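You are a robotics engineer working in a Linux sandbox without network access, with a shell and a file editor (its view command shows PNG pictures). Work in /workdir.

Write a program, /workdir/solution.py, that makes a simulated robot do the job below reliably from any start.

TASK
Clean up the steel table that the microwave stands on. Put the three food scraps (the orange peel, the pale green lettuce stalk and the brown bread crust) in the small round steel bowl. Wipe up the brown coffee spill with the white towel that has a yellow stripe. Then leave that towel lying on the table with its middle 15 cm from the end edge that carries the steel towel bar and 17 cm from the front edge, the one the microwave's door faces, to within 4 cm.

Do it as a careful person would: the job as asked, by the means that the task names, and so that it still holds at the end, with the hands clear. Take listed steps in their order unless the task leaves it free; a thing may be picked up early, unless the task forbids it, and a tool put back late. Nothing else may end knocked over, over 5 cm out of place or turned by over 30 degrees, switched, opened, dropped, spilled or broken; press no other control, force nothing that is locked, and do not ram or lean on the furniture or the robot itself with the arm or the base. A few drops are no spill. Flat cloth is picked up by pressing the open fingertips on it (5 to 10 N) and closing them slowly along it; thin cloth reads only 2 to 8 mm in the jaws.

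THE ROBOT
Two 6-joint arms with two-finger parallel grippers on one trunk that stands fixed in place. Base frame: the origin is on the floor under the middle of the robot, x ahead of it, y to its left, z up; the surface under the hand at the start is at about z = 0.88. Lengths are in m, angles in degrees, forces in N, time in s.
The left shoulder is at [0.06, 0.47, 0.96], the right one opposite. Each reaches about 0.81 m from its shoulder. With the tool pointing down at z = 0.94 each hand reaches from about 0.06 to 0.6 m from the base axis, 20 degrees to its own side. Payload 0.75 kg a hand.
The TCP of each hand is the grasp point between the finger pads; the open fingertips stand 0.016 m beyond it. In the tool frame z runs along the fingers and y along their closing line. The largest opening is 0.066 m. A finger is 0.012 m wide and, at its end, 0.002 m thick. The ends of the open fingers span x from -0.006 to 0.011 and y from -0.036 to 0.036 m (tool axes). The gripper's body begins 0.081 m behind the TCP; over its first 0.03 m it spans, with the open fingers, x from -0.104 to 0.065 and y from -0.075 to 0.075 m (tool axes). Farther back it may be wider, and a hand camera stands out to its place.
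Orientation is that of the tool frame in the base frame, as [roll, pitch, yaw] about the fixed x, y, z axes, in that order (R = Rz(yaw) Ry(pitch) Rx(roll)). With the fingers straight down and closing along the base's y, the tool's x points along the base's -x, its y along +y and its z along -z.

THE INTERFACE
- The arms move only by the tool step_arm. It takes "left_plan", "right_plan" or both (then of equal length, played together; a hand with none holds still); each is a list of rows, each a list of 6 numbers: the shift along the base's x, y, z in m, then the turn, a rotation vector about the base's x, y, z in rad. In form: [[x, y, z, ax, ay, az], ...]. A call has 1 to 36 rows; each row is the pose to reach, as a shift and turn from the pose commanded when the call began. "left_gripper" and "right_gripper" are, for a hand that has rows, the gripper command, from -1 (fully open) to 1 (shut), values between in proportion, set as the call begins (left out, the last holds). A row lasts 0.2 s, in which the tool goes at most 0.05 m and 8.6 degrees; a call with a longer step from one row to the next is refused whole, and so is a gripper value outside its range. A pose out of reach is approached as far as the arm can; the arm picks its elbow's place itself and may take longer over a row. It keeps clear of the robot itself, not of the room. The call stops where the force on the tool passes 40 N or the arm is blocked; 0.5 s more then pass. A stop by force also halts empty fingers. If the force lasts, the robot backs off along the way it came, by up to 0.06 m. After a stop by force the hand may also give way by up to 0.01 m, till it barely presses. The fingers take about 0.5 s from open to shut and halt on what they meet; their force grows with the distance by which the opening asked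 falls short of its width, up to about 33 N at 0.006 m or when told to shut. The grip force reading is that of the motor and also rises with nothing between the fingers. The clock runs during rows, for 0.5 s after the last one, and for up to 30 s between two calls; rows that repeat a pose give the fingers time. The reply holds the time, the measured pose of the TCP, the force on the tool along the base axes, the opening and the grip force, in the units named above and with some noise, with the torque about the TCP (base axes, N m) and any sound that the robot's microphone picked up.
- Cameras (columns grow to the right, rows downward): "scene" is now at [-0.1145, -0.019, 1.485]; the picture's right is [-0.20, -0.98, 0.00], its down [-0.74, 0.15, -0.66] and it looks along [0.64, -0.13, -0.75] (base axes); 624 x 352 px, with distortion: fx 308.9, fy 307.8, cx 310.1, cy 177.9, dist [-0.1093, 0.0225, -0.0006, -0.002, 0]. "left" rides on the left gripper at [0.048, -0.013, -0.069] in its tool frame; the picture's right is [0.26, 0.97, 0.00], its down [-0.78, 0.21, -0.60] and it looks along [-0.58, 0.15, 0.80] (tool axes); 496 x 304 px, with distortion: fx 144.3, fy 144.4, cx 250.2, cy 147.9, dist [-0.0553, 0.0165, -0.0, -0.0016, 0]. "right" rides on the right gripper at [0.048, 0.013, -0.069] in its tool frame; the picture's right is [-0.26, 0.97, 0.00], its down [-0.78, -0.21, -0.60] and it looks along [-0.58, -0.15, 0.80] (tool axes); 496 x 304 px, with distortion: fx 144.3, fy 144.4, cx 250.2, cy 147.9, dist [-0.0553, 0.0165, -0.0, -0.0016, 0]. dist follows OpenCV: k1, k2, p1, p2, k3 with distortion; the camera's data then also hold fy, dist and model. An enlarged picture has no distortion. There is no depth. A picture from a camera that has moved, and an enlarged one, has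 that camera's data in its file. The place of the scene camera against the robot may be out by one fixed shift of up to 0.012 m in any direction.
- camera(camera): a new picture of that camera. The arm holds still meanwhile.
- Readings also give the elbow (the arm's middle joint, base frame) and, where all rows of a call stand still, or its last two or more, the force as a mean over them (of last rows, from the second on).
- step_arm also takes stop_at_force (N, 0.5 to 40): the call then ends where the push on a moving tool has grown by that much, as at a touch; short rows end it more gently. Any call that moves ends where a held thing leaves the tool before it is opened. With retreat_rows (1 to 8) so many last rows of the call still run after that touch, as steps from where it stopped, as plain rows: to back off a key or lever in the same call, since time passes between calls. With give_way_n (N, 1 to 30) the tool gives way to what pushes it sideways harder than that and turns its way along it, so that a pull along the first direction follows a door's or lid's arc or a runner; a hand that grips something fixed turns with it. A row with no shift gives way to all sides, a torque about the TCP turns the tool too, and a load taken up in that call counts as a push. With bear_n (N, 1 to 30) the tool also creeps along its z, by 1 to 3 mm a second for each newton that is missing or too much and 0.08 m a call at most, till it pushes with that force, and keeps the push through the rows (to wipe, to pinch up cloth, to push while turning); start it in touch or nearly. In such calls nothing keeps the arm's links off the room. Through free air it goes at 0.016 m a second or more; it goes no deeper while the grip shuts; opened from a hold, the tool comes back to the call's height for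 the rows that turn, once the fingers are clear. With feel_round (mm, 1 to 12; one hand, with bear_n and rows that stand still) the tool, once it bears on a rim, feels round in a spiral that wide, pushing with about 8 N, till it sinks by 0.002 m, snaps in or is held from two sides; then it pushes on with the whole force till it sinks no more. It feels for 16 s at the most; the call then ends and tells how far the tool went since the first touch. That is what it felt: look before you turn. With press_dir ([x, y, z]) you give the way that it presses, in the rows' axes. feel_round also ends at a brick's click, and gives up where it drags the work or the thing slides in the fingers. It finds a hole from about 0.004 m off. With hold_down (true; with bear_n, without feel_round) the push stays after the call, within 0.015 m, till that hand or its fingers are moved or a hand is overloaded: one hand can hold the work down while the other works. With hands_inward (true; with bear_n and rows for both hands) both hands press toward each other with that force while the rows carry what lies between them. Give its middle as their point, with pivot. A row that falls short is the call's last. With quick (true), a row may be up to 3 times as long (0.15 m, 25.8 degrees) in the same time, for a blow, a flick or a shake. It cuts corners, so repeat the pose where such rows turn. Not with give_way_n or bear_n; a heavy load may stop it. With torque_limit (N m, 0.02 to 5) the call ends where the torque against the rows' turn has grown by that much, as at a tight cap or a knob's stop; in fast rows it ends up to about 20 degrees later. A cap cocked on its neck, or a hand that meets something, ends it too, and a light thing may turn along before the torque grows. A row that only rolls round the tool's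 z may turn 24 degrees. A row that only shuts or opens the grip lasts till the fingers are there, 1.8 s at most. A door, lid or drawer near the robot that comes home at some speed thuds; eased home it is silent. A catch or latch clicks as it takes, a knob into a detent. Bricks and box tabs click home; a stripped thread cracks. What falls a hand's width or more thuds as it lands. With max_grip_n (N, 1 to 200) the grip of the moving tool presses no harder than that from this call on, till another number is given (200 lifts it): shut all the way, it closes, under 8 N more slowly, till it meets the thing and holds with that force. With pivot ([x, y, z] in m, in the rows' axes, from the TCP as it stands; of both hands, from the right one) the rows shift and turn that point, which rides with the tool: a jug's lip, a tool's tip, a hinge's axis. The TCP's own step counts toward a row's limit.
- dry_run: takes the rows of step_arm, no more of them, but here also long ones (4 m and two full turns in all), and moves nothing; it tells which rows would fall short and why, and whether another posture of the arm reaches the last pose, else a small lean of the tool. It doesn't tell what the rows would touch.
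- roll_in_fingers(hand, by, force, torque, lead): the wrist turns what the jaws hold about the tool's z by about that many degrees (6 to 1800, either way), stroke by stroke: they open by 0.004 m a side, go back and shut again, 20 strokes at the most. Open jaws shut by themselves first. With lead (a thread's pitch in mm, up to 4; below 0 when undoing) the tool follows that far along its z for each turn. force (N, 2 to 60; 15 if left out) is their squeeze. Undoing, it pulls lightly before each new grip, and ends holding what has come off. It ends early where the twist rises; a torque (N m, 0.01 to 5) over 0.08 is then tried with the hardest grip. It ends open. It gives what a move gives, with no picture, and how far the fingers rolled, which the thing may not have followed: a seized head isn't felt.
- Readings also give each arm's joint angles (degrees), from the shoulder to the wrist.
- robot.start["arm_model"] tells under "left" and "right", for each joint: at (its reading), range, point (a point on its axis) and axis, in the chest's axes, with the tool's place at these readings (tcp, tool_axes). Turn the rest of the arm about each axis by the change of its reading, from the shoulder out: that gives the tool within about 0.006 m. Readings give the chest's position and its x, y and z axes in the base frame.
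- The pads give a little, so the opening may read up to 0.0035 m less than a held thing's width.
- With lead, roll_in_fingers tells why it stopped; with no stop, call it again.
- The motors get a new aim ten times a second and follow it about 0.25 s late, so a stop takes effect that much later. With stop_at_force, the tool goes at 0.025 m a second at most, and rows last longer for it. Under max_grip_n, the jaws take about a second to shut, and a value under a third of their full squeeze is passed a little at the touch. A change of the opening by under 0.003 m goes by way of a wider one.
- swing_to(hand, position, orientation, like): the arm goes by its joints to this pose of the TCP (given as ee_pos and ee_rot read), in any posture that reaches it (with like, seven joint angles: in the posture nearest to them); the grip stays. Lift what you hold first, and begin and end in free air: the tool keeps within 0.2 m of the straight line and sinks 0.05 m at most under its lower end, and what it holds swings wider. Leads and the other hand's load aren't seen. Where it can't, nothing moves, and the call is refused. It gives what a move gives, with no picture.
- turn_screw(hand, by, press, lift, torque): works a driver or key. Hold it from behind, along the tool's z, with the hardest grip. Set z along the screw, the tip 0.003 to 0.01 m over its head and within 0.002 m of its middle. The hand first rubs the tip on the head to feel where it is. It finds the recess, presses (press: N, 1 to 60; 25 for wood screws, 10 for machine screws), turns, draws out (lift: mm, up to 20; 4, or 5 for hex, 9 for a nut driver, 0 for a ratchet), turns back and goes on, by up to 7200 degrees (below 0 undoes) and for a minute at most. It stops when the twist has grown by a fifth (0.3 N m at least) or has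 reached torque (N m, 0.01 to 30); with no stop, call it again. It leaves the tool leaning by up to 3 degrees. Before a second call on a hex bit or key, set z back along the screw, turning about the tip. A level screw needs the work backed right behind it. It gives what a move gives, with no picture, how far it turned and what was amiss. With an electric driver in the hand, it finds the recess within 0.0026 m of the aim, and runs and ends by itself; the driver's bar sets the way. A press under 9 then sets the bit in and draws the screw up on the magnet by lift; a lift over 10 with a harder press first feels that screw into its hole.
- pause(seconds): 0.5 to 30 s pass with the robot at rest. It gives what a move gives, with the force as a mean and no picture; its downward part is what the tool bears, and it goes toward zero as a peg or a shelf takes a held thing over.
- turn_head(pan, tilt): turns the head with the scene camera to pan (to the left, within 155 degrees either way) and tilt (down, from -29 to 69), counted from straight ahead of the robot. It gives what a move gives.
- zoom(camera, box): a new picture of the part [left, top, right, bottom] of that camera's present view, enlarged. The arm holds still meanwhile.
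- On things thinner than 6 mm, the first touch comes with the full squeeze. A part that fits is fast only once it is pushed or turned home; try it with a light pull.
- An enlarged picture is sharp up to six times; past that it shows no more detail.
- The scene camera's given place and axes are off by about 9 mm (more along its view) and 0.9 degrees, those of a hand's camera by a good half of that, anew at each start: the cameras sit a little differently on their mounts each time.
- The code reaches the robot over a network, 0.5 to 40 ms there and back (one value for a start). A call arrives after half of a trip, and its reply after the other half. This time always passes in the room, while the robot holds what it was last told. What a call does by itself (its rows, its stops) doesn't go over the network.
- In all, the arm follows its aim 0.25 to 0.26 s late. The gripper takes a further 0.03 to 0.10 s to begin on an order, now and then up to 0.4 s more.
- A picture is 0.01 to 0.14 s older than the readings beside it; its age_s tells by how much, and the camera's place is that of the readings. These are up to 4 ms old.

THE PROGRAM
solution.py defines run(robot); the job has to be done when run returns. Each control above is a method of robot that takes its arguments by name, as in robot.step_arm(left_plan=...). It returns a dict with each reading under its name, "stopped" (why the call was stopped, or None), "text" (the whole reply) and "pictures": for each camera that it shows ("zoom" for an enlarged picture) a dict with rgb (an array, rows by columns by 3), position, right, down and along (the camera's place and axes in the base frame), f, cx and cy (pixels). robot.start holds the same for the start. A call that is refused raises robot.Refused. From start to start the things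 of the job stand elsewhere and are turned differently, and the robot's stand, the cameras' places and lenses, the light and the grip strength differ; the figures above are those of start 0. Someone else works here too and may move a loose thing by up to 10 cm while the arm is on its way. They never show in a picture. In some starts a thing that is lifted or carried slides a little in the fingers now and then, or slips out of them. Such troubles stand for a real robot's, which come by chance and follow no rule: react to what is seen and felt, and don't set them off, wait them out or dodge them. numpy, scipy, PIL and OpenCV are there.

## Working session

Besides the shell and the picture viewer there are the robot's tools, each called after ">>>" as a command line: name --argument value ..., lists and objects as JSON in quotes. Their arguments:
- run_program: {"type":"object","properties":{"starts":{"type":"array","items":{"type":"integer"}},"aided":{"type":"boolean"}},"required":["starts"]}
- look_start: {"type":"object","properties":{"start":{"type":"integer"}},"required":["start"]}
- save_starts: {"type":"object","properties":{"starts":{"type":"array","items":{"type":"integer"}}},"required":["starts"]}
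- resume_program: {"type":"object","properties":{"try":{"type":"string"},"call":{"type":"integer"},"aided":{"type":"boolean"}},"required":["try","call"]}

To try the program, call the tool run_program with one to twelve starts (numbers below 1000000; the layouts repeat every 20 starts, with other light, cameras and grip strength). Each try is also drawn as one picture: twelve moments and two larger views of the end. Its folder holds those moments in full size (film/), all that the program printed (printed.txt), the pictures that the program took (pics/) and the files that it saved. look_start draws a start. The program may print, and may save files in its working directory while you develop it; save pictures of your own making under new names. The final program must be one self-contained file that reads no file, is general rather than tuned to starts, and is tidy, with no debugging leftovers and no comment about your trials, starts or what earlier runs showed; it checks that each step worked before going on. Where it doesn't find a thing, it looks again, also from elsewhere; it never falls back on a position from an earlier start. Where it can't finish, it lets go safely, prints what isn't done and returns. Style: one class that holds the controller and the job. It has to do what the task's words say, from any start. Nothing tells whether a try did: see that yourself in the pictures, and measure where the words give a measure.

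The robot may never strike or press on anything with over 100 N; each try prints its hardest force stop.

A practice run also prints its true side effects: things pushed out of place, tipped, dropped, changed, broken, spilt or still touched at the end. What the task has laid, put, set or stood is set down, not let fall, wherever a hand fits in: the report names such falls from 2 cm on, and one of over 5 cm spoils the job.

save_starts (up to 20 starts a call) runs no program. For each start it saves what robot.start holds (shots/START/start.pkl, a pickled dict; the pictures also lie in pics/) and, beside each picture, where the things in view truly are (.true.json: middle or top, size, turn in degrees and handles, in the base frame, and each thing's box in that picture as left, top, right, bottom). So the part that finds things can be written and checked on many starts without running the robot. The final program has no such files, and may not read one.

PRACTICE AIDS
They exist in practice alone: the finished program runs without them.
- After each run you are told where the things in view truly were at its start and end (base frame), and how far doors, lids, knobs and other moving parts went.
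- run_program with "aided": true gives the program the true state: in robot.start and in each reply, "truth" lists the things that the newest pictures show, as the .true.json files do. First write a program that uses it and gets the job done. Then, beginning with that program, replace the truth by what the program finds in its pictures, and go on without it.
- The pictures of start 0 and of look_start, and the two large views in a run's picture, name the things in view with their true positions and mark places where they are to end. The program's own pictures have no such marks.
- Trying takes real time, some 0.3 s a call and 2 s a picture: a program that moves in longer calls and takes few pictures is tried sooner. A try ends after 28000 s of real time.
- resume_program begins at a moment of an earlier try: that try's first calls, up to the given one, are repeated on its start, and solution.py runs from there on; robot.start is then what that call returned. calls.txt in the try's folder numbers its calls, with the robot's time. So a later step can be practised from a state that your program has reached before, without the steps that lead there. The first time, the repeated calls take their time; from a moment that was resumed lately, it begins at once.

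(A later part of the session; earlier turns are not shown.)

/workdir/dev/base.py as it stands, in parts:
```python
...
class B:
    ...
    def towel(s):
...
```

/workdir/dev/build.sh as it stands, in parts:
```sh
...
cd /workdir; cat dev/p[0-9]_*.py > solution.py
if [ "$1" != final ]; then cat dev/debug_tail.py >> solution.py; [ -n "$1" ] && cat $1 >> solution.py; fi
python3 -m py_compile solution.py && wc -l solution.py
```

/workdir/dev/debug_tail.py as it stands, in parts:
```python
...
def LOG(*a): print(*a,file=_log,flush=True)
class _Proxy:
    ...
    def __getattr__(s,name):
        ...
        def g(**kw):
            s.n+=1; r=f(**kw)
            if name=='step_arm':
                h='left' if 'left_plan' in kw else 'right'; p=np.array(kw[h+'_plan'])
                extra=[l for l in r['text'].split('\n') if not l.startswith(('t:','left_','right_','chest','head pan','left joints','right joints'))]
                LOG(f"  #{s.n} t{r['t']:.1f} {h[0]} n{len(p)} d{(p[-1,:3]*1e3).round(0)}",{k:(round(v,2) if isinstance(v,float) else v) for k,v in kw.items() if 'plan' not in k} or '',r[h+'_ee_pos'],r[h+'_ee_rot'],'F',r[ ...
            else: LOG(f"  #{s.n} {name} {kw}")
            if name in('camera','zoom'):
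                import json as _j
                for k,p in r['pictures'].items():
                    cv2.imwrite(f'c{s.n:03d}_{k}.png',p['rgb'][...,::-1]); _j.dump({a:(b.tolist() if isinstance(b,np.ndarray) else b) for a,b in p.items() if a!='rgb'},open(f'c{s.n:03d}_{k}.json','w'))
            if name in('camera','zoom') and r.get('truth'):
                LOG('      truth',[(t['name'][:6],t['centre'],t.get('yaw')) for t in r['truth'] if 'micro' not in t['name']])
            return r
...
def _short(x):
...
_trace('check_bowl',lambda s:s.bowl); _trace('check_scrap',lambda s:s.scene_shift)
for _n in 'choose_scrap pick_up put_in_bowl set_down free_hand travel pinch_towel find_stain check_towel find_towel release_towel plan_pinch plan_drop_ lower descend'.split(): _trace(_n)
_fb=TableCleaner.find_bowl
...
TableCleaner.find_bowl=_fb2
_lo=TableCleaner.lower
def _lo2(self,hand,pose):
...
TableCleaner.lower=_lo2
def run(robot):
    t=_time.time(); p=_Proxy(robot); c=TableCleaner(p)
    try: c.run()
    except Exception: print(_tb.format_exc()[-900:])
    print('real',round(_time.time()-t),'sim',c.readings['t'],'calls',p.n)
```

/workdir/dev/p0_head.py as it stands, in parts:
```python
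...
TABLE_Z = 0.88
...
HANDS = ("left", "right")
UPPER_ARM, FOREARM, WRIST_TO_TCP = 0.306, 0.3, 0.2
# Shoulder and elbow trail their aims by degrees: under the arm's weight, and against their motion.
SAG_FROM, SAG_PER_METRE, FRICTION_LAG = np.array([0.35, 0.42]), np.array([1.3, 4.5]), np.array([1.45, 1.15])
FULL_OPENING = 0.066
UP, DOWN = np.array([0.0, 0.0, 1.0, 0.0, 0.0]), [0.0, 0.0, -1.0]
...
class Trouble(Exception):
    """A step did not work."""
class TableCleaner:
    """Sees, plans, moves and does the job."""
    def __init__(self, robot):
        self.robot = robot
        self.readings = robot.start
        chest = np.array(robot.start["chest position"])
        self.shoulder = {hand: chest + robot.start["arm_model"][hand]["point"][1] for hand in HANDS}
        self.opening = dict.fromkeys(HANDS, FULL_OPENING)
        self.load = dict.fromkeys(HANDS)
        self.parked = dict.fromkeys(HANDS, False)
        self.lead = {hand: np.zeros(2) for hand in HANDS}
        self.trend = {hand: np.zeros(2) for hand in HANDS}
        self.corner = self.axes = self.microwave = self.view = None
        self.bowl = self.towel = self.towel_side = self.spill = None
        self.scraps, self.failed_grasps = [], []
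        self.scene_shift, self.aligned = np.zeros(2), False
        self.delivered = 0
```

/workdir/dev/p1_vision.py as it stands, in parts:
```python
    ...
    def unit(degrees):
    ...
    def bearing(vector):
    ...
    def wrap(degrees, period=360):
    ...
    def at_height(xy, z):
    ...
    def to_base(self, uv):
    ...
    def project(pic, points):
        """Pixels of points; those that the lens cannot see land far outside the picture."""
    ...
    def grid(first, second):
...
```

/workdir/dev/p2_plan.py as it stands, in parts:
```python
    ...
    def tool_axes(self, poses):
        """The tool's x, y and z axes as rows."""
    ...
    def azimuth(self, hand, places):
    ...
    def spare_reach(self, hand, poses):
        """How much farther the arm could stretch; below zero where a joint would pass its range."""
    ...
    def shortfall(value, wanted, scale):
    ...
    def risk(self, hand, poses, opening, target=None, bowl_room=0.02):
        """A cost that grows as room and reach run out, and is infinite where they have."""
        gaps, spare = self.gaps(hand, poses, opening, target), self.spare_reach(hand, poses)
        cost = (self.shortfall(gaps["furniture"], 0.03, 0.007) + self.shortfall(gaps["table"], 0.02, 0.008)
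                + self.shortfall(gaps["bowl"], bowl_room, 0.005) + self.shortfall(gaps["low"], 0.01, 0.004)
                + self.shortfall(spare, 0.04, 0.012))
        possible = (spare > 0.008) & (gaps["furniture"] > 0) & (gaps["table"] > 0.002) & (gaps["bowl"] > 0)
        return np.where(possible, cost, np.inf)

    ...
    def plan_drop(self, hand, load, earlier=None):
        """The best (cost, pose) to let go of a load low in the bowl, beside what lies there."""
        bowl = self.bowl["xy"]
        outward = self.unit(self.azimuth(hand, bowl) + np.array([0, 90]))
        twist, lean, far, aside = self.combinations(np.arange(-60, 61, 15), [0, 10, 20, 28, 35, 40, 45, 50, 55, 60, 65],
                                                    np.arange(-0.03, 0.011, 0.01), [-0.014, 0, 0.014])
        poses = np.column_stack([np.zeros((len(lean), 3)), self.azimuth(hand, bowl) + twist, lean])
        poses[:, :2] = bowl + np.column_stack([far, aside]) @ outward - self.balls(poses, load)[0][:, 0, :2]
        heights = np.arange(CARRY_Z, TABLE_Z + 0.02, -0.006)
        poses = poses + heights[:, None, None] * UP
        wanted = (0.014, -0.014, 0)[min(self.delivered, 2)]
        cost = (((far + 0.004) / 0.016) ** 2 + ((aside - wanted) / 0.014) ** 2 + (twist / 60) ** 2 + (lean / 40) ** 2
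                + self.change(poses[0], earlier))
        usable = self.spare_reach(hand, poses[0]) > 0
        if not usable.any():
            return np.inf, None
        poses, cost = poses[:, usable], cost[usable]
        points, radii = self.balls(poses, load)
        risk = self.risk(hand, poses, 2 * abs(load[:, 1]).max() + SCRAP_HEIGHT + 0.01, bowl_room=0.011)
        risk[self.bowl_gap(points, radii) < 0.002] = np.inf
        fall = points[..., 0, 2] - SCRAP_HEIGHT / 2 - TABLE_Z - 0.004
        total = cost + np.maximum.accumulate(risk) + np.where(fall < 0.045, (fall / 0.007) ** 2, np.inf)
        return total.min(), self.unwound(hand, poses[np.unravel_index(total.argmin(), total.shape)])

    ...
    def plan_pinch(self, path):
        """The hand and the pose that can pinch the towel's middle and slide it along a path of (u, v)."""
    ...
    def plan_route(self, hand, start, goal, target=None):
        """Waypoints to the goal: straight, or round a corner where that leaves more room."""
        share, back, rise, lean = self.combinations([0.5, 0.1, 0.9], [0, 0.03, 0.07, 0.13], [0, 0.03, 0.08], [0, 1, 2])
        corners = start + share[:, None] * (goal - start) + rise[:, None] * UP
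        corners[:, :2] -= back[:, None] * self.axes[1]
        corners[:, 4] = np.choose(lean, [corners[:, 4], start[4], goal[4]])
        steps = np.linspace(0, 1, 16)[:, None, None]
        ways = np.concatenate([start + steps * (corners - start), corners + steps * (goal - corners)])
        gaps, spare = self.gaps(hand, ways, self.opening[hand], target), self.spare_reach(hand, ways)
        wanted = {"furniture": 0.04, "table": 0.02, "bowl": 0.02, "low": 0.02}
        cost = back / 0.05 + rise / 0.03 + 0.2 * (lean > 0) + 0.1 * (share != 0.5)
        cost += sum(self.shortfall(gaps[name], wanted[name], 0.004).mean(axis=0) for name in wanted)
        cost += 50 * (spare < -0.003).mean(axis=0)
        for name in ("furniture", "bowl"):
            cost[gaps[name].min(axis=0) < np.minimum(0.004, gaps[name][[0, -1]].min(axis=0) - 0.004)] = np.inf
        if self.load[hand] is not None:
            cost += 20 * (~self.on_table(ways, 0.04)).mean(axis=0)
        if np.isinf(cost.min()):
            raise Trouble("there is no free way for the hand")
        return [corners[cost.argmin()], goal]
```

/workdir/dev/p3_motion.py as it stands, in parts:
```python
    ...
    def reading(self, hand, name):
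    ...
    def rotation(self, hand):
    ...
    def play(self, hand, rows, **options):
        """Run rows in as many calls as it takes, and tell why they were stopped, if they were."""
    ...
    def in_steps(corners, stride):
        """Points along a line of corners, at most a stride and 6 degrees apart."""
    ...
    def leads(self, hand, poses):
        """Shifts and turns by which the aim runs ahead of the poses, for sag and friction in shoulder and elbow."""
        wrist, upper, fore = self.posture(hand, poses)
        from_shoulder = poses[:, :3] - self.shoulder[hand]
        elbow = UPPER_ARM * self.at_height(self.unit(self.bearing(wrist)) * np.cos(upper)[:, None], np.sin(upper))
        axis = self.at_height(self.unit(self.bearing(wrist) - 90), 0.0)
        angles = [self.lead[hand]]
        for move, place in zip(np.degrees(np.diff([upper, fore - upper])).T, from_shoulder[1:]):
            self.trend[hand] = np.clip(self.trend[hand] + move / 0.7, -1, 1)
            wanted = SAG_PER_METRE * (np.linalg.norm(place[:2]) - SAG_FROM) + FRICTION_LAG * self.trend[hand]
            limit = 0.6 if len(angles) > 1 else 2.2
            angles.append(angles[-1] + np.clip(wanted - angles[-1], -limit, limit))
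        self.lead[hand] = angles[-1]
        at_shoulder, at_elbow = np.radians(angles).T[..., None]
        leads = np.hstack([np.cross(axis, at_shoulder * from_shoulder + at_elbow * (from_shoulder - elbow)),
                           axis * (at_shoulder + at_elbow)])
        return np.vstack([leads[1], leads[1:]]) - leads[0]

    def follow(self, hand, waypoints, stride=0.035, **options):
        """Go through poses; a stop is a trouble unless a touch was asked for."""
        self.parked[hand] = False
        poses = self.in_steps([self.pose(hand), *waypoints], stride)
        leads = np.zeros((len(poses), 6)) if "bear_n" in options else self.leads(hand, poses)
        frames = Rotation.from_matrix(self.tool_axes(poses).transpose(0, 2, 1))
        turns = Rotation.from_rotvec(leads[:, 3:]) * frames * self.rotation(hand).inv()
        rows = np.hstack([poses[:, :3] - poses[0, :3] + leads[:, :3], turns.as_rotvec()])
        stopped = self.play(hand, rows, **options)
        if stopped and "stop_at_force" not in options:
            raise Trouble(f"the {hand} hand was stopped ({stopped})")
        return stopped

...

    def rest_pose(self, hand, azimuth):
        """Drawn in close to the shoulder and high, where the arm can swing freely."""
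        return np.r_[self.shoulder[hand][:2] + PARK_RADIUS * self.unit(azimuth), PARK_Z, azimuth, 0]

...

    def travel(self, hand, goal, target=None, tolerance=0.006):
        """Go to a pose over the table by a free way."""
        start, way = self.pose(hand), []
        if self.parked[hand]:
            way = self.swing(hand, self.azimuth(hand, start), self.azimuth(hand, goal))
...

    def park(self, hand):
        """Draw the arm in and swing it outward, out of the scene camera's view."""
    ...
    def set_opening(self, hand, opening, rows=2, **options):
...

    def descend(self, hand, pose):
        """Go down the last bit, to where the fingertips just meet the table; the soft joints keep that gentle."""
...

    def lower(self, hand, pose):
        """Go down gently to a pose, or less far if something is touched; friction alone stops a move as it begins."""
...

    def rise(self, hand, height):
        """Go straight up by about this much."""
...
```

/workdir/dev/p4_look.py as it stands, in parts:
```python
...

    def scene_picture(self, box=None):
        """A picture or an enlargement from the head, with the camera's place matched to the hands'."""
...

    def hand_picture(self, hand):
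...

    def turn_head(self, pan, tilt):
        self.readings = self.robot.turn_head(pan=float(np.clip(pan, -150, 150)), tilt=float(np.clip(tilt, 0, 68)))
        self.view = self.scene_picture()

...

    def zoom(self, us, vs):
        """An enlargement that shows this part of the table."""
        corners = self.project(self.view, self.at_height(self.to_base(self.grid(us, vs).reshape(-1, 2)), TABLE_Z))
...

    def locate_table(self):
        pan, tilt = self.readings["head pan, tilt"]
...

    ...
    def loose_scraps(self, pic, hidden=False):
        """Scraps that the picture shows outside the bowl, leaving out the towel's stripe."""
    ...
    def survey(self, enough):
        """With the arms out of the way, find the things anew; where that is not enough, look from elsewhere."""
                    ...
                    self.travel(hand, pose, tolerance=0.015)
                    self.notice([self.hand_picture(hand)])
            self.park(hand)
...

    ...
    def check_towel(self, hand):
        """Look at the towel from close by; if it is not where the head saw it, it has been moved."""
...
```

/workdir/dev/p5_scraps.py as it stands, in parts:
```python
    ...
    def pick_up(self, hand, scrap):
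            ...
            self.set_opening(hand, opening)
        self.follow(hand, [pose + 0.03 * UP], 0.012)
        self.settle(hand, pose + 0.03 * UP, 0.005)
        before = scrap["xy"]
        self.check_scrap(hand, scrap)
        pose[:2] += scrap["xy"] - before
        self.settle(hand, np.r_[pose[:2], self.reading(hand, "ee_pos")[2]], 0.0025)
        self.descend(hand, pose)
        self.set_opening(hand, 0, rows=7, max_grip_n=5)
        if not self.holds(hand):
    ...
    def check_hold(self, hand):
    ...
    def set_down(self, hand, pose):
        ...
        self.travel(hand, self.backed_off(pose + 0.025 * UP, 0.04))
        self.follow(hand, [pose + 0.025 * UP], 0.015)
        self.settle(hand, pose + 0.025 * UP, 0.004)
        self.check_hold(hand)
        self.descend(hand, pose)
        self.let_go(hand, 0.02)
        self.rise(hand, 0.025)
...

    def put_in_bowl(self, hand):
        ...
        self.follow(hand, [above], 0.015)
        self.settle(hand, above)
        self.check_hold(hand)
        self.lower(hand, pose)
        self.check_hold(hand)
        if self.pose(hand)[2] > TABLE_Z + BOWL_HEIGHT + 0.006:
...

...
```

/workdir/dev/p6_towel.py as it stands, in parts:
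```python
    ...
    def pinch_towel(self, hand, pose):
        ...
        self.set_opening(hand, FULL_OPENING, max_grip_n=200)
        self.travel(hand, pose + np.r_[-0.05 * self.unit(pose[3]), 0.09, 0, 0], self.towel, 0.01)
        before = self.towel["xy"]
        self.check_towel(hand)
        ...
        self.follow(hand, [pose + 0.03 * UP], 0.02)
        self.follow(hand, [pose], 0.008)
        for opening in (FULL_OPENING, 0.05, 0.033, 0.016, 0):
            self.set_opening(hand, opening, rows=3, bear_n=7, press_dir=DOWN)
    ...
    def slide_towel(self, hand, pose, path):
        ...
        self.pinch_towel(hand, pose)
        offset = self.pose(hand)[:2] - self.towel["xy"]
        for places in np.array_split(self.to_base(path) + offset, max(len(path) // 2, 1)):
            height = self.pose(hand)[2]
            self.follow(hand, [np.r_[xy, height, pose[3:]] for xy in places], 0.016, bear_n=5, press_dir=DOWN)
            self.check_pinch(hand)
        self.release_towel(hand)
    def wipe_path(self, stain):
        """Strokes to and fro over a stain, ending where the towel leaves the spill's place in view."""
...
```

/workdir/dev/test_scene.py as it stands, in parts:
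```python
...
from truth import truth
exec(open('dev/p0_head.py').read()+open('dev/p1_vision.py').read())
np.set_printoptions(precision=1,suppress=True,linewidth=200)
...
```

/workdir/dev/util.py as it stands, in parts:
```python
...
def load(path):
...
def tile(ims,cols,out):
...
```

```bash
cd /workdir && sed -n 373,392p runs/014_start0/log.txt | grep -v -E 'truth|find_towel' | cut -c1-215; echo; grep -n -E 'check_towel TROUBLE' -B2 runs/014_start2/log.txt runs/014_start4/log.txt | grep -v truth | cut -c1-200;  grep -E '#1[4-6][0-9] camera|#1[7-9][0-9] camera' runs/014_start2/log.txt runs/014_start4/log.txt | cut -c1-60
```

```text
  #211 t341.9 r n2 d[0. 0. 0.] {'max_grip_n': 200, 'right_gripper': -1.0} [0.1423, -0.7066, 1.1736] [-173.5, 1.8, 110.8] F [-0.3, -0.1, 0.3] w 0.0659 0.0  stops so far: 1, the hardest at 40 N
  #212 t349.8 r n36 d[ 224.  510. -153.]  [0.3636, -0.1989, 1.019] [-178.6, 3.2, 151.9] F [-8.7, -10.0, -3.0] w 0.0659 0.0  stops so far: 1, the hardest at 40 N
  #213 t350.9 r n3 d[ 27.  24. -33.]  [0.3897, -0.1741, 0.9847] [-178.6, 4.4, 135.7] F [-12.9, -13.2, -5.1] w 0.0659 0.0  stops so far: 1, the hardest at 40 N
travel ['right', [0.3879, -0.1727, 0.9917, -44.4402, 4.0], {'xy': [0.4241, -0.2083], 'turn': 135.5598, 'size': [0.18, 0.152], 'flat': True}, 0.01] -> None 
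  #214 camera {'camera': 'right'}
check_towel ['right'] -> None 
  #215 t352.5 r n5 d[ 25. -41. -65.]  [0.4162, -0.2122, 0.9267] [-178.8, 4.0, 135.6] F [3.1, 3.4, 7.0] w 0.0659 0.1  stops so far: 1, the hardest at 40 N
  #216 t354.0 r n5 d[  7.   4. -25.]  [0.4227, -0.2082, 0.902] [-180.0, 3.8, 135.5] F [0.5, 1.1, 7.4] w 0.0659 0.0  stops so far: 1, the hardest at 40 N
  #217 t355.1 r n3 d[0. 0. 0.] {'bear_n': 7, 'press_dir': [0.0, 0.0, -1.0], 'right_gripper': -1.0} [0.4246, -0.2068, 0.9013] [179.4, 3.9, 135.5] F [2.0, 2.7, 13.4] w 0.0655 0.1  stops so far: 1, the hardest at 40 N
  #218 t356.6 r n3 d[0. 0. 0.] {'bear_n': 7, 'press_dir': [0.0, 0.0, -1.0], 'right_gripper': -0.52} [0.4257, -0.2065, 0.9007] [179.1, 4.0, 135.6] F [4.2, 4.0, 14.8] w 0.0499 0.0  stops so far: 1, the hardest at 40 N
  #219 t359.1 r n3 d[0. 0. 0.] {'bear_n': 7, 'press_dir': [0.0, 0.0, -1.0], 'right_gripper': 0.0} [0.4264, -0.2063, 0.9005] [178.8, 4.0, 135.5] F [9.5, 8.5, 15.4] w 0.032 1.4  stops so far: 1, the hardest at 40 N
  #220 t361.5 r n3 d[0. 0. 0.] {'bear_n': 7, 'press_dir': [0.0, 0.0, -1.0], 'right_gripper': 0.52} [0.4263, -0.2064, 0.9005] [178.8, 4.0, 135.5] F [8.9, 7.8, 13.8] w 0.0148 1.5  stops so far: 1, the hardest at 40 N
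  #221 t363.0 r n3 d[0. 0. 0.] {'bear_n': 7, 'press_dir': [0.0, 0.0, -1.0], 'right_gripper': 1.0} [0.4263, -0.2065, 0.9004] [178.7, 4.0, 135.5] F [6.7, 5.1, 12.9] w 0.0 23.5  stops so far: 1, the hardest at 40 N
  #222 t364.0 r n2 d[0. 0. 0.] {'bear_n': 5, 'press_dir': [0.0, 0.0, -1.0], 'right_gripper': 1.0} [0.4263, -0.2066, 0.9005] [178.7, 4.0, 135.5] F [6.5, 5.8, 11.0] w 0.0 23.4  stops so far: 1, the hardest at 40 N
pinch_towel TROUBLE the towel is not between the fingers
  #223 t365.9 r n5 d[0. 0. 0.] {'right_gripper': -1.0} [0.4255, -0.208, 0.9005] [179.2, 3.9, 135.4] F [-2.6, -1.2, 8.2] w 0.0651 0.1  stops so far: 1, the hardest at 40 N
  #224 t367.0 r n3 d[ 6.  5. 46.]  [0.4264, -0.2076, 0.9211] [-179.4, 3.8, 135.4] F [-2.1, -1.2, -9.4] w 0.0655 0.0  stops so far: 1, the hardest at 40 N
free_hand ['right'] -> None 

runs/014_start2/log.txt-290-find_towel ['pic'] -> {'xy': [0.3143, -0.3629], 'turn': 153.3257, 'size': [0.18, 0.152], 'flat': False} 
runs/014_start2/log.txt:291:check_towel TROUBLE the towel is no longer where it was
--
runs/014_start2/log.txt-311-find_towel ['pic'] -> None 
runs/014_start2/log.txt:312:check_towel TROUBLE the towel is no longer where it was
--
runs/014_start2/log.txt-332-find_towel ['pic'] -> None 
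runs/014_start2/log.txt:333:check_towel TROUBLE the towel is no longer where it was
--
runs/014_start4/log.txt-366-find_towel ['pic'] -> {'xy': [0.3652, -0.352], 'turn': 177.6036, 'size': [0.18, 0.152], 'flat': False} 
runs/014_start4/log.txt:367:check_towel TROUBLE the towel is no longer where it was
runs/014_start2/log.txt:  #161 camera {'camera': 'right'}
runs/014_start2/log.txt:  #169 camera {'camera': 'right'}
runs/014_start2/log.txt:  #177 camera {'camera': 'right'}
runs/014_start2/log.txt:  #186 camera {'camera': 'right'}
runs/014_start4/log.txt:  #146 camera {'camera': 'left'}
runs/014_start4/log.txt:  #154 camera {'camera': 'right'}
runs/014_start4/log.txt:  #162 camera {'camera': 'right'}
runs/014_start4/log.txt:  #193 camera {'camera': 'right'}
```

View /workdir/runs/014_start4/c014_left.png

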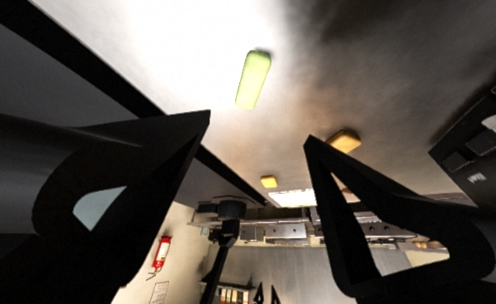

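```bash
cd /workdir && python3 - <<'EOF'
import sys; sys.path.insert(0,'dev')
from util import *
p=load('runs/014_start4/c014_left.png'); print([p['rgb'][y,x].tolist() for x,y in ((258,62),(254,78),(250,92),(247,103),(230,80))])
fs=['014_start2/c161_right','014_start2/c169_right','014_start2/c177_right','014_start2/c186_right','014_start4/c154_right','014_start0/c214_right']
tile([load(f'runs/{f}.png')['rgb'] for f in fs],3,'/tmp/w.png')
EOF
grep -E 'bear_n' runs/014_start0/log.txt | tail -9 | cut -c1-200 | sed -E "s/'press_dir': \[0.0, 0.0, -1.0\]//"; echo; grep -E 'bear_n' runs/014_start4/log.txt | head -16 | cut -c1-200 | sed -E "s/'press_dir': \[0.0, 0.0, -1.0\]//"
```

```text
[[250, 255, 191], [255, 255, 222], [255, 255, 221], [255, 255, 212], [255, 255, 255]]
  #293 t495.1 r n3 d[0. 0. 0.] {'bear_n': 7, , 'right_gripper': 1.0} [0.4419, -0.2004, 0.9001] [178.9, 4.0, 133.7] F [5.3, 4.9, 12.2] w 0.0 22.8  stops so far: 1, the hard
  #294 t496.1 r n2 d[0. 0. 0.] {'bear_n': 5, , 'right_gripper': 1.0} [0.4418, -0.2005, 0.9002] [178.9, 4.0, 133.7] F [5.0, 4.2, 10.8] w 0.0 22.8  stops so far: 1, the hard
  #310 t521.6 r n3 d[0. 0. 0.] {'bear_n': 7, , 'right_gripper': -1.0} [0.4419, -0.2004, 0.9003] [179.5, 0.2, 129.8] F [7.0, 5.7, 14.6] w 0.0655 0.1  stops so far: 1, the h
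  #311 t523.1 r n3 d[0. 0. 0.] {'bear_n': 7, , 'right_gripper': -0.52} [0.4431, -0.1997, 0.9001] [179.0, 0.2, 129.8] F [7.4, 5.7, 12.6] w 0.0499 0.1  stops so far: 1, the 
  #312 t525.2 r n3 d[0. 0. 0.] {'bear_n': 7, , 'right_gripper': 0.0} [0.4434, -0.1995, 0.9] [178.9, 0.3, 129.8] F [9.0, 6.7, 13.5] w 0.0351 0.0  stops so far: 1, the harde
  #313 t526.5 r n3 d[0. 0. 0.] {'bear_n': 7, , 'right_gripper': 0.52} [0.4436, -0.1993, 0.9001] [178.7, 0.3, 129.8] F [7.4, 6.3, 12.5] w 0.0164 2.0  stops so far: 1, the h
  #314 t532.4 r n3 d[0. 0. 0.] {'bear_n': 7, , 'right_gripper': 1.0} [0.4432, -0.1998, 0.8995] [178.9, 0.4, 129.9] F [7.4, 4.8, 14.3] w 0.0062 5.7  stops so far: 1, the ha
  #315 t533.3 r n2 d[0. 0. 0.] {'bear_n': 5, , 'right_gripper': 1.0} [0.4431, -0.1998, 0.8996] [178.9, 0.4, 129.9] F [4.5, 2.5, 11.1] w 0.0062 5.6  stops so far: 1, the ha
  #316 t534.8 r n5 d[ 53. -12.   0.] {'bear_n': 5, } [0.4905, -0.2102, 0.8999] [-179.8, -0.1, 129.7] F [-17.9, -6.8, 9.1] w 0.0059 4.3  stops so far: 1, the hardest at 40 

  #165 t459.4 r n3 d[0. 0. 0.] {'bear_n': 7, , 'right_gripper': -1.0} [0.3745, -0.355, 0.9015] [179.8, 16.8, 177.7] F [0.1, 0.3, 15.0] w 0.066 0.2  
  #166 t460.7 r n3 d[0. 0. 0.] {'bear_n': 7, , 'right_gripper': -0.52} [0.375, -0.3548, 0.9014] [179.8, 17.0, 177.9] F [-1.0, 1.1, 9.7] w 0.0507 2.6  
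  #167 t462.6 r n3 d[0. 0. 0.] {'bear_n': 7, , 'right_gripper': 0.0} [0.375, -0.3553, 0.9013] [179.8, 16.9, 177.9] F [-2.6, -2.6, 8.2] w 0.0347 1.6  
  #168 t464.9 r n3 d[0. 0. 0.] {'bear_n': 7, , 'right_gripper': 0.52} [0.3753, -0.3539, 0.901] [179.5, 17.1, 177.7] F [-3.2, 0.0, 8.3] w 0.0184 1.6  
  #169 t466.4 r n3 d[0. 0. 0.] {'bear_n': 7, , 'right_gripper': 1.0} [0.3755, -0.354, 0.9011] [179.5, 17.1, 177.7] F [0.8, 0.0, 13.5] w 0.0082 30.2  
  #170 t467.3 r n2 d[0. 0. 0.] {'bear_n': 5, , 'right_gripper': 1.0} [0.3754, -0.354, 0.9011] [179.5, 17.1, 177.8] F [-1.4, -1.2, 9.3] w 0.0082 29.4  
  #171 t471.0 r n16 d[215.   7.   0.] {'bear_n': 5, } [0.5866, -0.3456, 0.9009] [-179.6, 15.8, 177.5] F [-15.9, -2.4, 8.6] w 0.0082 29.3  
  #172 t475.7 r n21 d[ 4. 16.  0.] {'bear_n': 5, } [0.5903, -0.33, 0.9008] [179.8, 16.0, 177.5] F [-15.7, -4.1, 8.3] w 0.0082 29.3  
  #173 t480.4 r n21 d[ -0. -33.   0.] {'bear_n': 5, } [0.5903, -0.3639, 0.9008] [-180.0, 16.1, 177.6] F [-15.0, -1.6, 8.7] w 0.0082 29.3  
  #174 t485.1 r n21 d[ 0. 26.  0.] {'bear_n': 5, } [0.59, -0.3381, 0.9009] [-180.0, 16.1, 177.6] F [-17.3, -3.8, 7.1] w 0.0082 29.3  
  #175 t489.8 r n21 d[  0. -17.   0.] {'bear_n': 5, } [0.5912, -0.3549, 0.9007] [-180.0, 16.1, 177.6] F [-16.4, -2.6, 8.4] w 0.0082 29.5  
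  #176 t494.5 r n21 d[-1. 25.  0.] {'bear_n': 5, } [0.5905, -0.3298, 0.901] [180.0, 15.6, 177.6] F [-16.8, -3.7, 8.9] w 0.0082 29.8  
  #177 t499.2 r n21 d[ -0. -34.   0.] {'bear_n': 5, } [0.5896, -0.364, 0.9006] [179.9, 16.2, 177.4] F [-16.4, -2.7, 8.1] w 0.0082 29.8  
  #178 t503.9 r n21 d[ 1. 17.  0.] {'bear_n': 5, } [0.5904, -0.3466, 0.9008] [-180.0, 16.0, 177.5] F [-16.4, -3.8, 8.6] w 0.0082 29.0  
  #179 t507.6 r n16 d[-219.    2.    0.] {'bear_n': 5, } [0.3782, -0.3472, 0.9013] [-179.9, 15.9, 177.3] F [12.1, 4.0, 9.7] w 0.0082 29.5  
  #196 t530.9 r n3 d[0. 0. 0.] {'bear_n': 7, , 'right_gripper': -1.0} [0.3809, -0.3411, 0.8997] [179.8, 0.2, 173.3] F [1.7, -0.1, 15.3] w 0.066 0.1  
```

View /tmp/w.png

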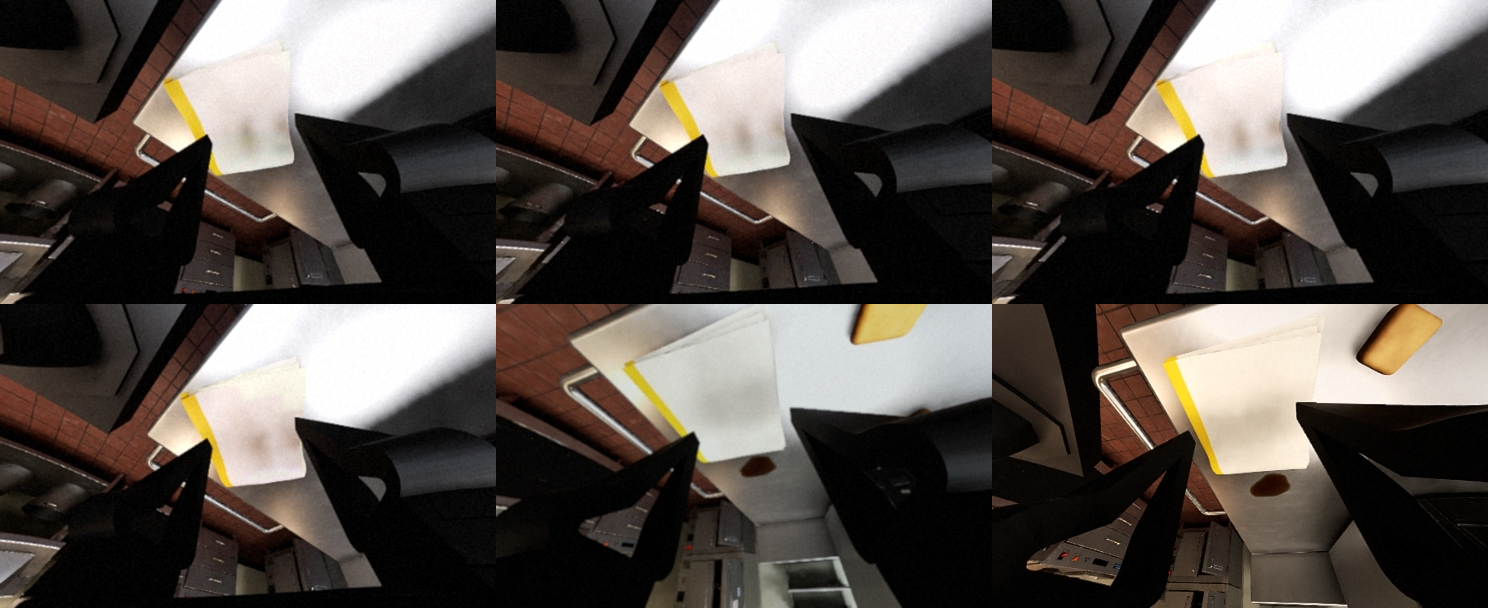

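```bash
cd /workdir && python3 - <<'EOF'
p='dev/p0_head.py'; s=open(p).read()
s=s.replace("""# Shoulder and elbow trail their aims by degrees: under the arm's weight, and against their motion.
SAG_FROM, SAG_PER_METRE, FRICTION_LAG = np.array([0.35, 0.42]), np.array([1.3, 4.5]), np.array([1.45, 1.15])
""","""# Shoulder and elbow trail their aims, in degrees per metre of reach: by weight, and by friction.
SAG_FROM, SAG, FRICTION_LAG = np.array([0.35, 0.42]), np.array([1.3, 4.5]), np.array([1.9, 1.3])
""")
s=s.replace("        self.delivered = 0\n","        self.wanted_reach, self.delivered = 0.045, 0\n")
open(p,'w').write(s)

p='dev/p2_plan.py'; s=open(p).read()
s=s.replace("+ self.shortfall(spare, 0.04, 0.012))","+ self.shortfall(spare, self.wanted_reach, 0.011))")
s=s.replace("        cost += 50 * (spare < -0.003).mean(axis=0)\n","        cost += self.shortfall(np.maximum(spare, -0.01), 0.035, 0.005).mean(axis=0)\n")
s=s.replace("[-0.014, 0, 0.014])","[-0.02, -0.01, 0, 0.01, 0.02])").replace("wanted = (0.014, -0.014, 0)","wanted = (0.02, -0.02, 0)")
open(p,'w').write(s)

p='dev/p3_motion.py'; s=open(p).read()
s=s.replace('''            wanted = SAG_PER_METRE * (np.linalg.norm(place[:2]) - SAG_FROM) + FRICTION_LAG * self.trend[hand]
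''','''            reach = np.linalg.norm(place[:2])
            wanted = SAG * (reach - SAG_FROM) + FRICTION_LAG * reach * self.trend[hand]
''')
a=s.index("    def follow(self"); b=s.index("    def rest_pose(self")
s=s[:a]+'''    def follow(self, hand, waypoints, stride=0.035, led=True, **options):
        self.parked[hand] = False
        poses = self.in_steps([self.pose(hand), *waypoints], stride)
        leads = self.leads(hand, poses) * led
        frames = Rotation.from_matrix(self.tool_axes(poses).transpose(0, 2, 1))
        turns = Rotation.from_rotvec(leads[:, 3:]) * frames * self.rotation(hand).inv()
        rows = np.hstack([poses[:, :3] - poses[0, :3] + leads[:, :3], turns.as_rotvec()])
        stopped = self.play(hand, rows if led else rows[1:], **options)
        if stopped:
            if self.spare_reach(hand, self.pose(hand)) < self.wanted_reach:
                self.wanted_reach += 0.015
            raise Trouble(f"the {hand} hand was stopped ({stopped})")

    def shift(self, hand, by, led=True):
        """Move without turning."""
        self.follow(hand, [self.pose(hand) + np.r_[by, 0, 0]], 0.015, led)

    def settle(self, hand, goal, tolerance):
        """Make up for what the soft joints fall short by; the height matters least."""
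        for _ in range(4):
            error = goal[:3] - self.reading(hand, "ee_pos")
            if np.linalg.norm(error * [1, 1, 0.5]) < tolerance:
                return
            self.shift(hand, error * min(0.85, 0.03 / np.linalg.norm(error)))
        if np.linalg.norm(goal[:3] - self.reading(hand, "ee_pos")) > 0.02:
            raise Trouble(f"the {hand} hand does not get to its place")

'''+s[b:]
a=s.index("    def descend(self"); b=s.index("    def rise(self")
s=s[:a]+'''    def sink(self, hand, pose):
        """Go down to a pose in steps so short that the soft joints keep a touch gentle; tell the height left."""
        moving, lost = False, 0.0
        for _ in range(16):
            error = pose[:3] - self.reading(hand, "ee_pos")
            if -error[2] < 0.004 or lost > (0.005 if moving else 0.022):
                break
            step = np.clip(-error[2] * 0.4, 0.004, 0.011)
            steering = -error[2] > 0.021 and np.linalg.norm(error[:2]) > 0.0015
            self.shift(hand, np.r_[np.clip(error[:2], -0.003, 0.003) * steering, -step], led=False)
            progress = pose[2] - error[2] - self.pose(hand)[2]
            moving |= progress > 0.6 * step
            lost = 0.0 if progress > (0.2 if steering else 0.6) * step else lost + step - progress
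        self.shift(hand, [0, 0, min(lost, 0.008) + 0.002], led=False)
        return self.pose(hand)[2] - pose[2]

'''+s[b:]
s=s.replace("def travel(self, hand, goal, target=None, tolerance=0.006):","def travel(self, hand, goal, target=None, tolerance=0.008):")
open(p,'w').write(s)

p='dev/p4_look.py'; s=open(p).read()
a=s.index("    def scene_picture(self"); b=s.index("    def turn_head(self")
s=s[:a]+'''    def picture(self, camera, box=None):
        """A picture or an enlargement; the head camera's place is matched to the hands'."""
        if box is None:
            pic = self.robot.camera(camera=camera)["pictures"][camera]
        else:
            pic = self.robot.zoom(camera=camera, box=box)["pictures"]["zoom"]
        return dict(pic, position=pic["position"] + np.r_[self.scene_shift, 0] * (camera == "scene"))

    def enlargement(self, camera, view, places):
        """An enlargement, exposed for itself, of the part of a camera's view that shows these places."""
        corners = self.project(view, self.at_height(places, TABLE_Z))
        size = np.array(view["rgb"].shape[1::-1])
        low = np.clip(corners.min(axis=0), 0, size - 40)
        high = np.clip(corners.max(axis=0), low + 30, size)
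        return self.picture(camera, [int(value) for value in (*low, *high)])

    def zoom(self, us, vs):
        return self.enlargement("scene", self.view, self.to_base(self.grid(us, vs).reshape(-1, 2)))

'''+s[b:]
a=s.index("    def zoom(self, us, vs):\n        \"\"\"An"); b=s.index("    def locate_table(self")
s=s[:a]+s[b:]
s=s.replace("self.scene_picture()",'self.picture("scene")').replace("self.hand_picture(hand)","self.picture(hand)")
s=s.replace('''        seen = [other for other in self.loose_scraps(self.picture(hand))
                if np.linalg.norm(other["xy"] - scrap["xy"]) < allowed]
        if not seen:
            self.aligned = False
            raise Trouble("a scrap is no longer where it was")
        nearest = min(seen, key=lambda other: np.linalg.norm(other["xy"] - scrap["xy"]))
''','''        view = self.picture(hand)
        close = self.enlargement(hand, view, scrap["xy"] + (allowed + 0.025) * self.unit(np.arange(0, 360, 30)))
        seen = [other for pic in (close, view) for other in self.loose_scraps(pic)
                if np.linalg.norm(other["xy"] - scrap["xy"]) < allowed]
        if not seen:
            self.aligned = False
            raise Trouble("a scrap is no longer where it was")
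        nearest = min(seen, key=lambda other: np.linalg.norm(other["xy"] - scrap["xy"]) + 0.02 * (not other["whole"])
                      + 0.03 * abs(np.log(other["size"].prod() / scrap["size"].prod())))
''')
open(p,'w').write(s)

p='dev/p5_scraps.py'; s=open(p).read()
s=s.replace('''        self.follow(hand, [pose + 0.03 * UP], 0.012)
        self.settle(hand, pose + 0.03 * UP, 0.005)
''','''        self.follow(hand, [pose + 0.037 * UP], 0.012)
        self.settle(hand, pose + 0.037 * UP, 0.007)
''')
s=s.replace('''        self.settle(hand, np.r_[pose[:2], self.reading(hand, "ee_pos")[2]], 0.0025)
        self.descend(hand, pose)
''','''        self.settle(hand, pose + 0.037 * UP, 0.006)
        if self.sink(hand, pose) > 0.009:
            raise Trouble("the fingers touched something above the table")
''')
s=s.replace('''        self.follow(hand, [pose + 0.025 * UP], 0.015)
        self.settle(hand, pose + 0.025 * UP, 0.004)
        self.check_hold(hand)
        self.descend(hand, pose)
''','''        self.follow(hand, [pose + 0.032 * UP], 0.015)
        self.check_hold(hand)
        self.sink(hand, pose)
''')
s=s.replace('''        self.settle(hand, above)
        self.check_hold(hand)
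        self.lower(hand, pose)
''','''        self.settle(hand, above, 0.007)
        self.check_hold(hand)
        self.sink(hand, pose)
''')
open(p,'w').write(s)

p='dev/p6_towel.py'; s=open(p).read()
s=s.replace('''        self.travel(hand, pose + np.r_[-0.05 * self.unit(pose[3]), 0.09, 0, 0], self.towel, 0.01)
''','''        over_stripe = -0.045 * self.towel["inward"] - 0.04 * self.unit(pose[3])
        self.travel(hand, pose + np.r_[over_stripe, 0.09, 0, 0], self.towel, 0.012)
''')
s=s.replace('''        self.follow(hand, [pose], 0.008)
''','''        self.sink(hand, pose)
''')
s=s.replace('''            self.follow(hand, [np.r_[xy, height, pose[3:]] for xy in places], 0.016, bear_n=5, press_dir=DOWN)
''','''            self.follow(hand, [np.r_[xy, height, square, pose[4]] for xy in places], 0.016, led=False,
                        bear_n=5, press_dir=DOWN)
''')
s=s.replace('''        offset = self.pose(hand)[:2] - self.towel["xy"]
''','''        offset = self.pose(hand)[:2] - self.towel["xy"]
        square = pose[3] - self.wrap(pose[3] - self.bearing(self.axes[1]), 90)
''')
open(p,'w').write(s)

p='dev/debug_tail.py'; s=open(p).read()
a=s.index("_lo=TableCleaner.lower"); b=s.index("def run(robot):")
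s=s[:a]+'''_lo=TableCleaner.sink
def _lo2(self,hand,pose):
    if self.load[hand] is not None and self.bowl and np.linalg.norm(pose[:2]-self.bowl['xy'])<0.06:
        LOG('ABOVE',hand,_short(self.pose(hand)),_short(self.bowl['xy'])); self.picture(hand)
    return _lo(self,hand,pose)
TableCleaner.sink=_lo2
'''+s[b:]
s=s.replace("lower descend","sink").replace("if not l.startswith(('t:',","if not l.startswith(('t:','stops so far',").replace("if 'plan' not in k}","if 'plan' not in k and k!='press_dir'}")
open(p,'w').write(s)
EOF
cat > dev/x_pinch.py <<'EOF'

def run(robot):
    t=_time.time(); p=_Proxy(robot); c=TableCleaner(p)
    for h in HANDS: c.park(h)
    c.locate_table(); c.survey(lambda: c.towel)
    hand,pose0=c.plan_pinch(c.wipe_path(c.spill)); out=[]
    c.set_opening(hand,FULL_OPENING,max_grip_n=200)
    c.travel(hand,pose0+np.r_[-0.045*c.towel['inward']-0.04*c.unit(pose0[3]),0.09,0,0],c.towel,0.012)
    b=c.towel['xy']; c.check_towel(hand); pose0[:2]+=c.towel['xy']-b
    az=c.azimuth(hand,pose0)
    V=[('base',0,7,4,0),('fine',0,7,10,0),('roll+3',3,7,4,0),('roll-3',-3,7,4,0),('10N',0,10,4,0),('slow',0,7,0,0),('5N',0,5,4,0),('turn',0,7,4,90*np.sign(az-pose0[3]))]
    for name,roll,force,steps,turn in V:
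        LOG('VARIANT',name)
        pose=pose0.copy(); pose[3]+=turn
        try:
            c.follow(hand,[pose+0.022*UP],0.02); c.sink(hand,pose+0.004*UP)
        except Trouble as e: print(name,e); continue
        if roll: c.play(hand,np.array([np.r_[0,0,0,np.radians(roll)*c.unit(pose[3]),0]]*2))
        ax=np.r_[c.unit(pose[3]),0]
        rl=lambda: round(float(np.degrees(np.arcsin(c.rotation(hand).as_matrix()[2,1]))),1)
        r0=rl(); m0=c.reading(hand,'ft_torque')@ax
        c.set_opening(hand,FULL_OPENING,rows=6,bear_n=force,press_dir=DOWN)
        r1=rl(); m1=c.reading(hand,'ft_torque')@ax; z1=c.pose(hand)[2]
        if steps:
            for o in np.linspace(FULL_OPENING,0,steps+1)[1:]: c.set_opening(hand,o,rows=3 if steps<5 else 1,bear_n=force,press_dir=DOWN)
        else:
            c.set_opening(hand,0,rows=8,bear_n=force,press_dir=DOWN,max_grip_n=7); c.set_opening(hand,0,rows=2,bear_n=force,press_dir=DOWN,max_grip_n=200)
        c.picture(hand)
        print(f"{name} roll {r0}>{r1}>{rl()} M {m0:.2f}>{m1:.2f} z {z1:.4f} w {c.reading(hand,'grip_width')} g {c.reading(hand,'grip_force')}")
        c.set_opening(hand,FULL_OPENING,rows=4); c.rise(hand,0.022)
    print('real',round(_time.time()-t),'sim',c.readings['t'])
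EOF
dev/build.sh dev/x_pinch.py
```

```text
1238 solution.py
```

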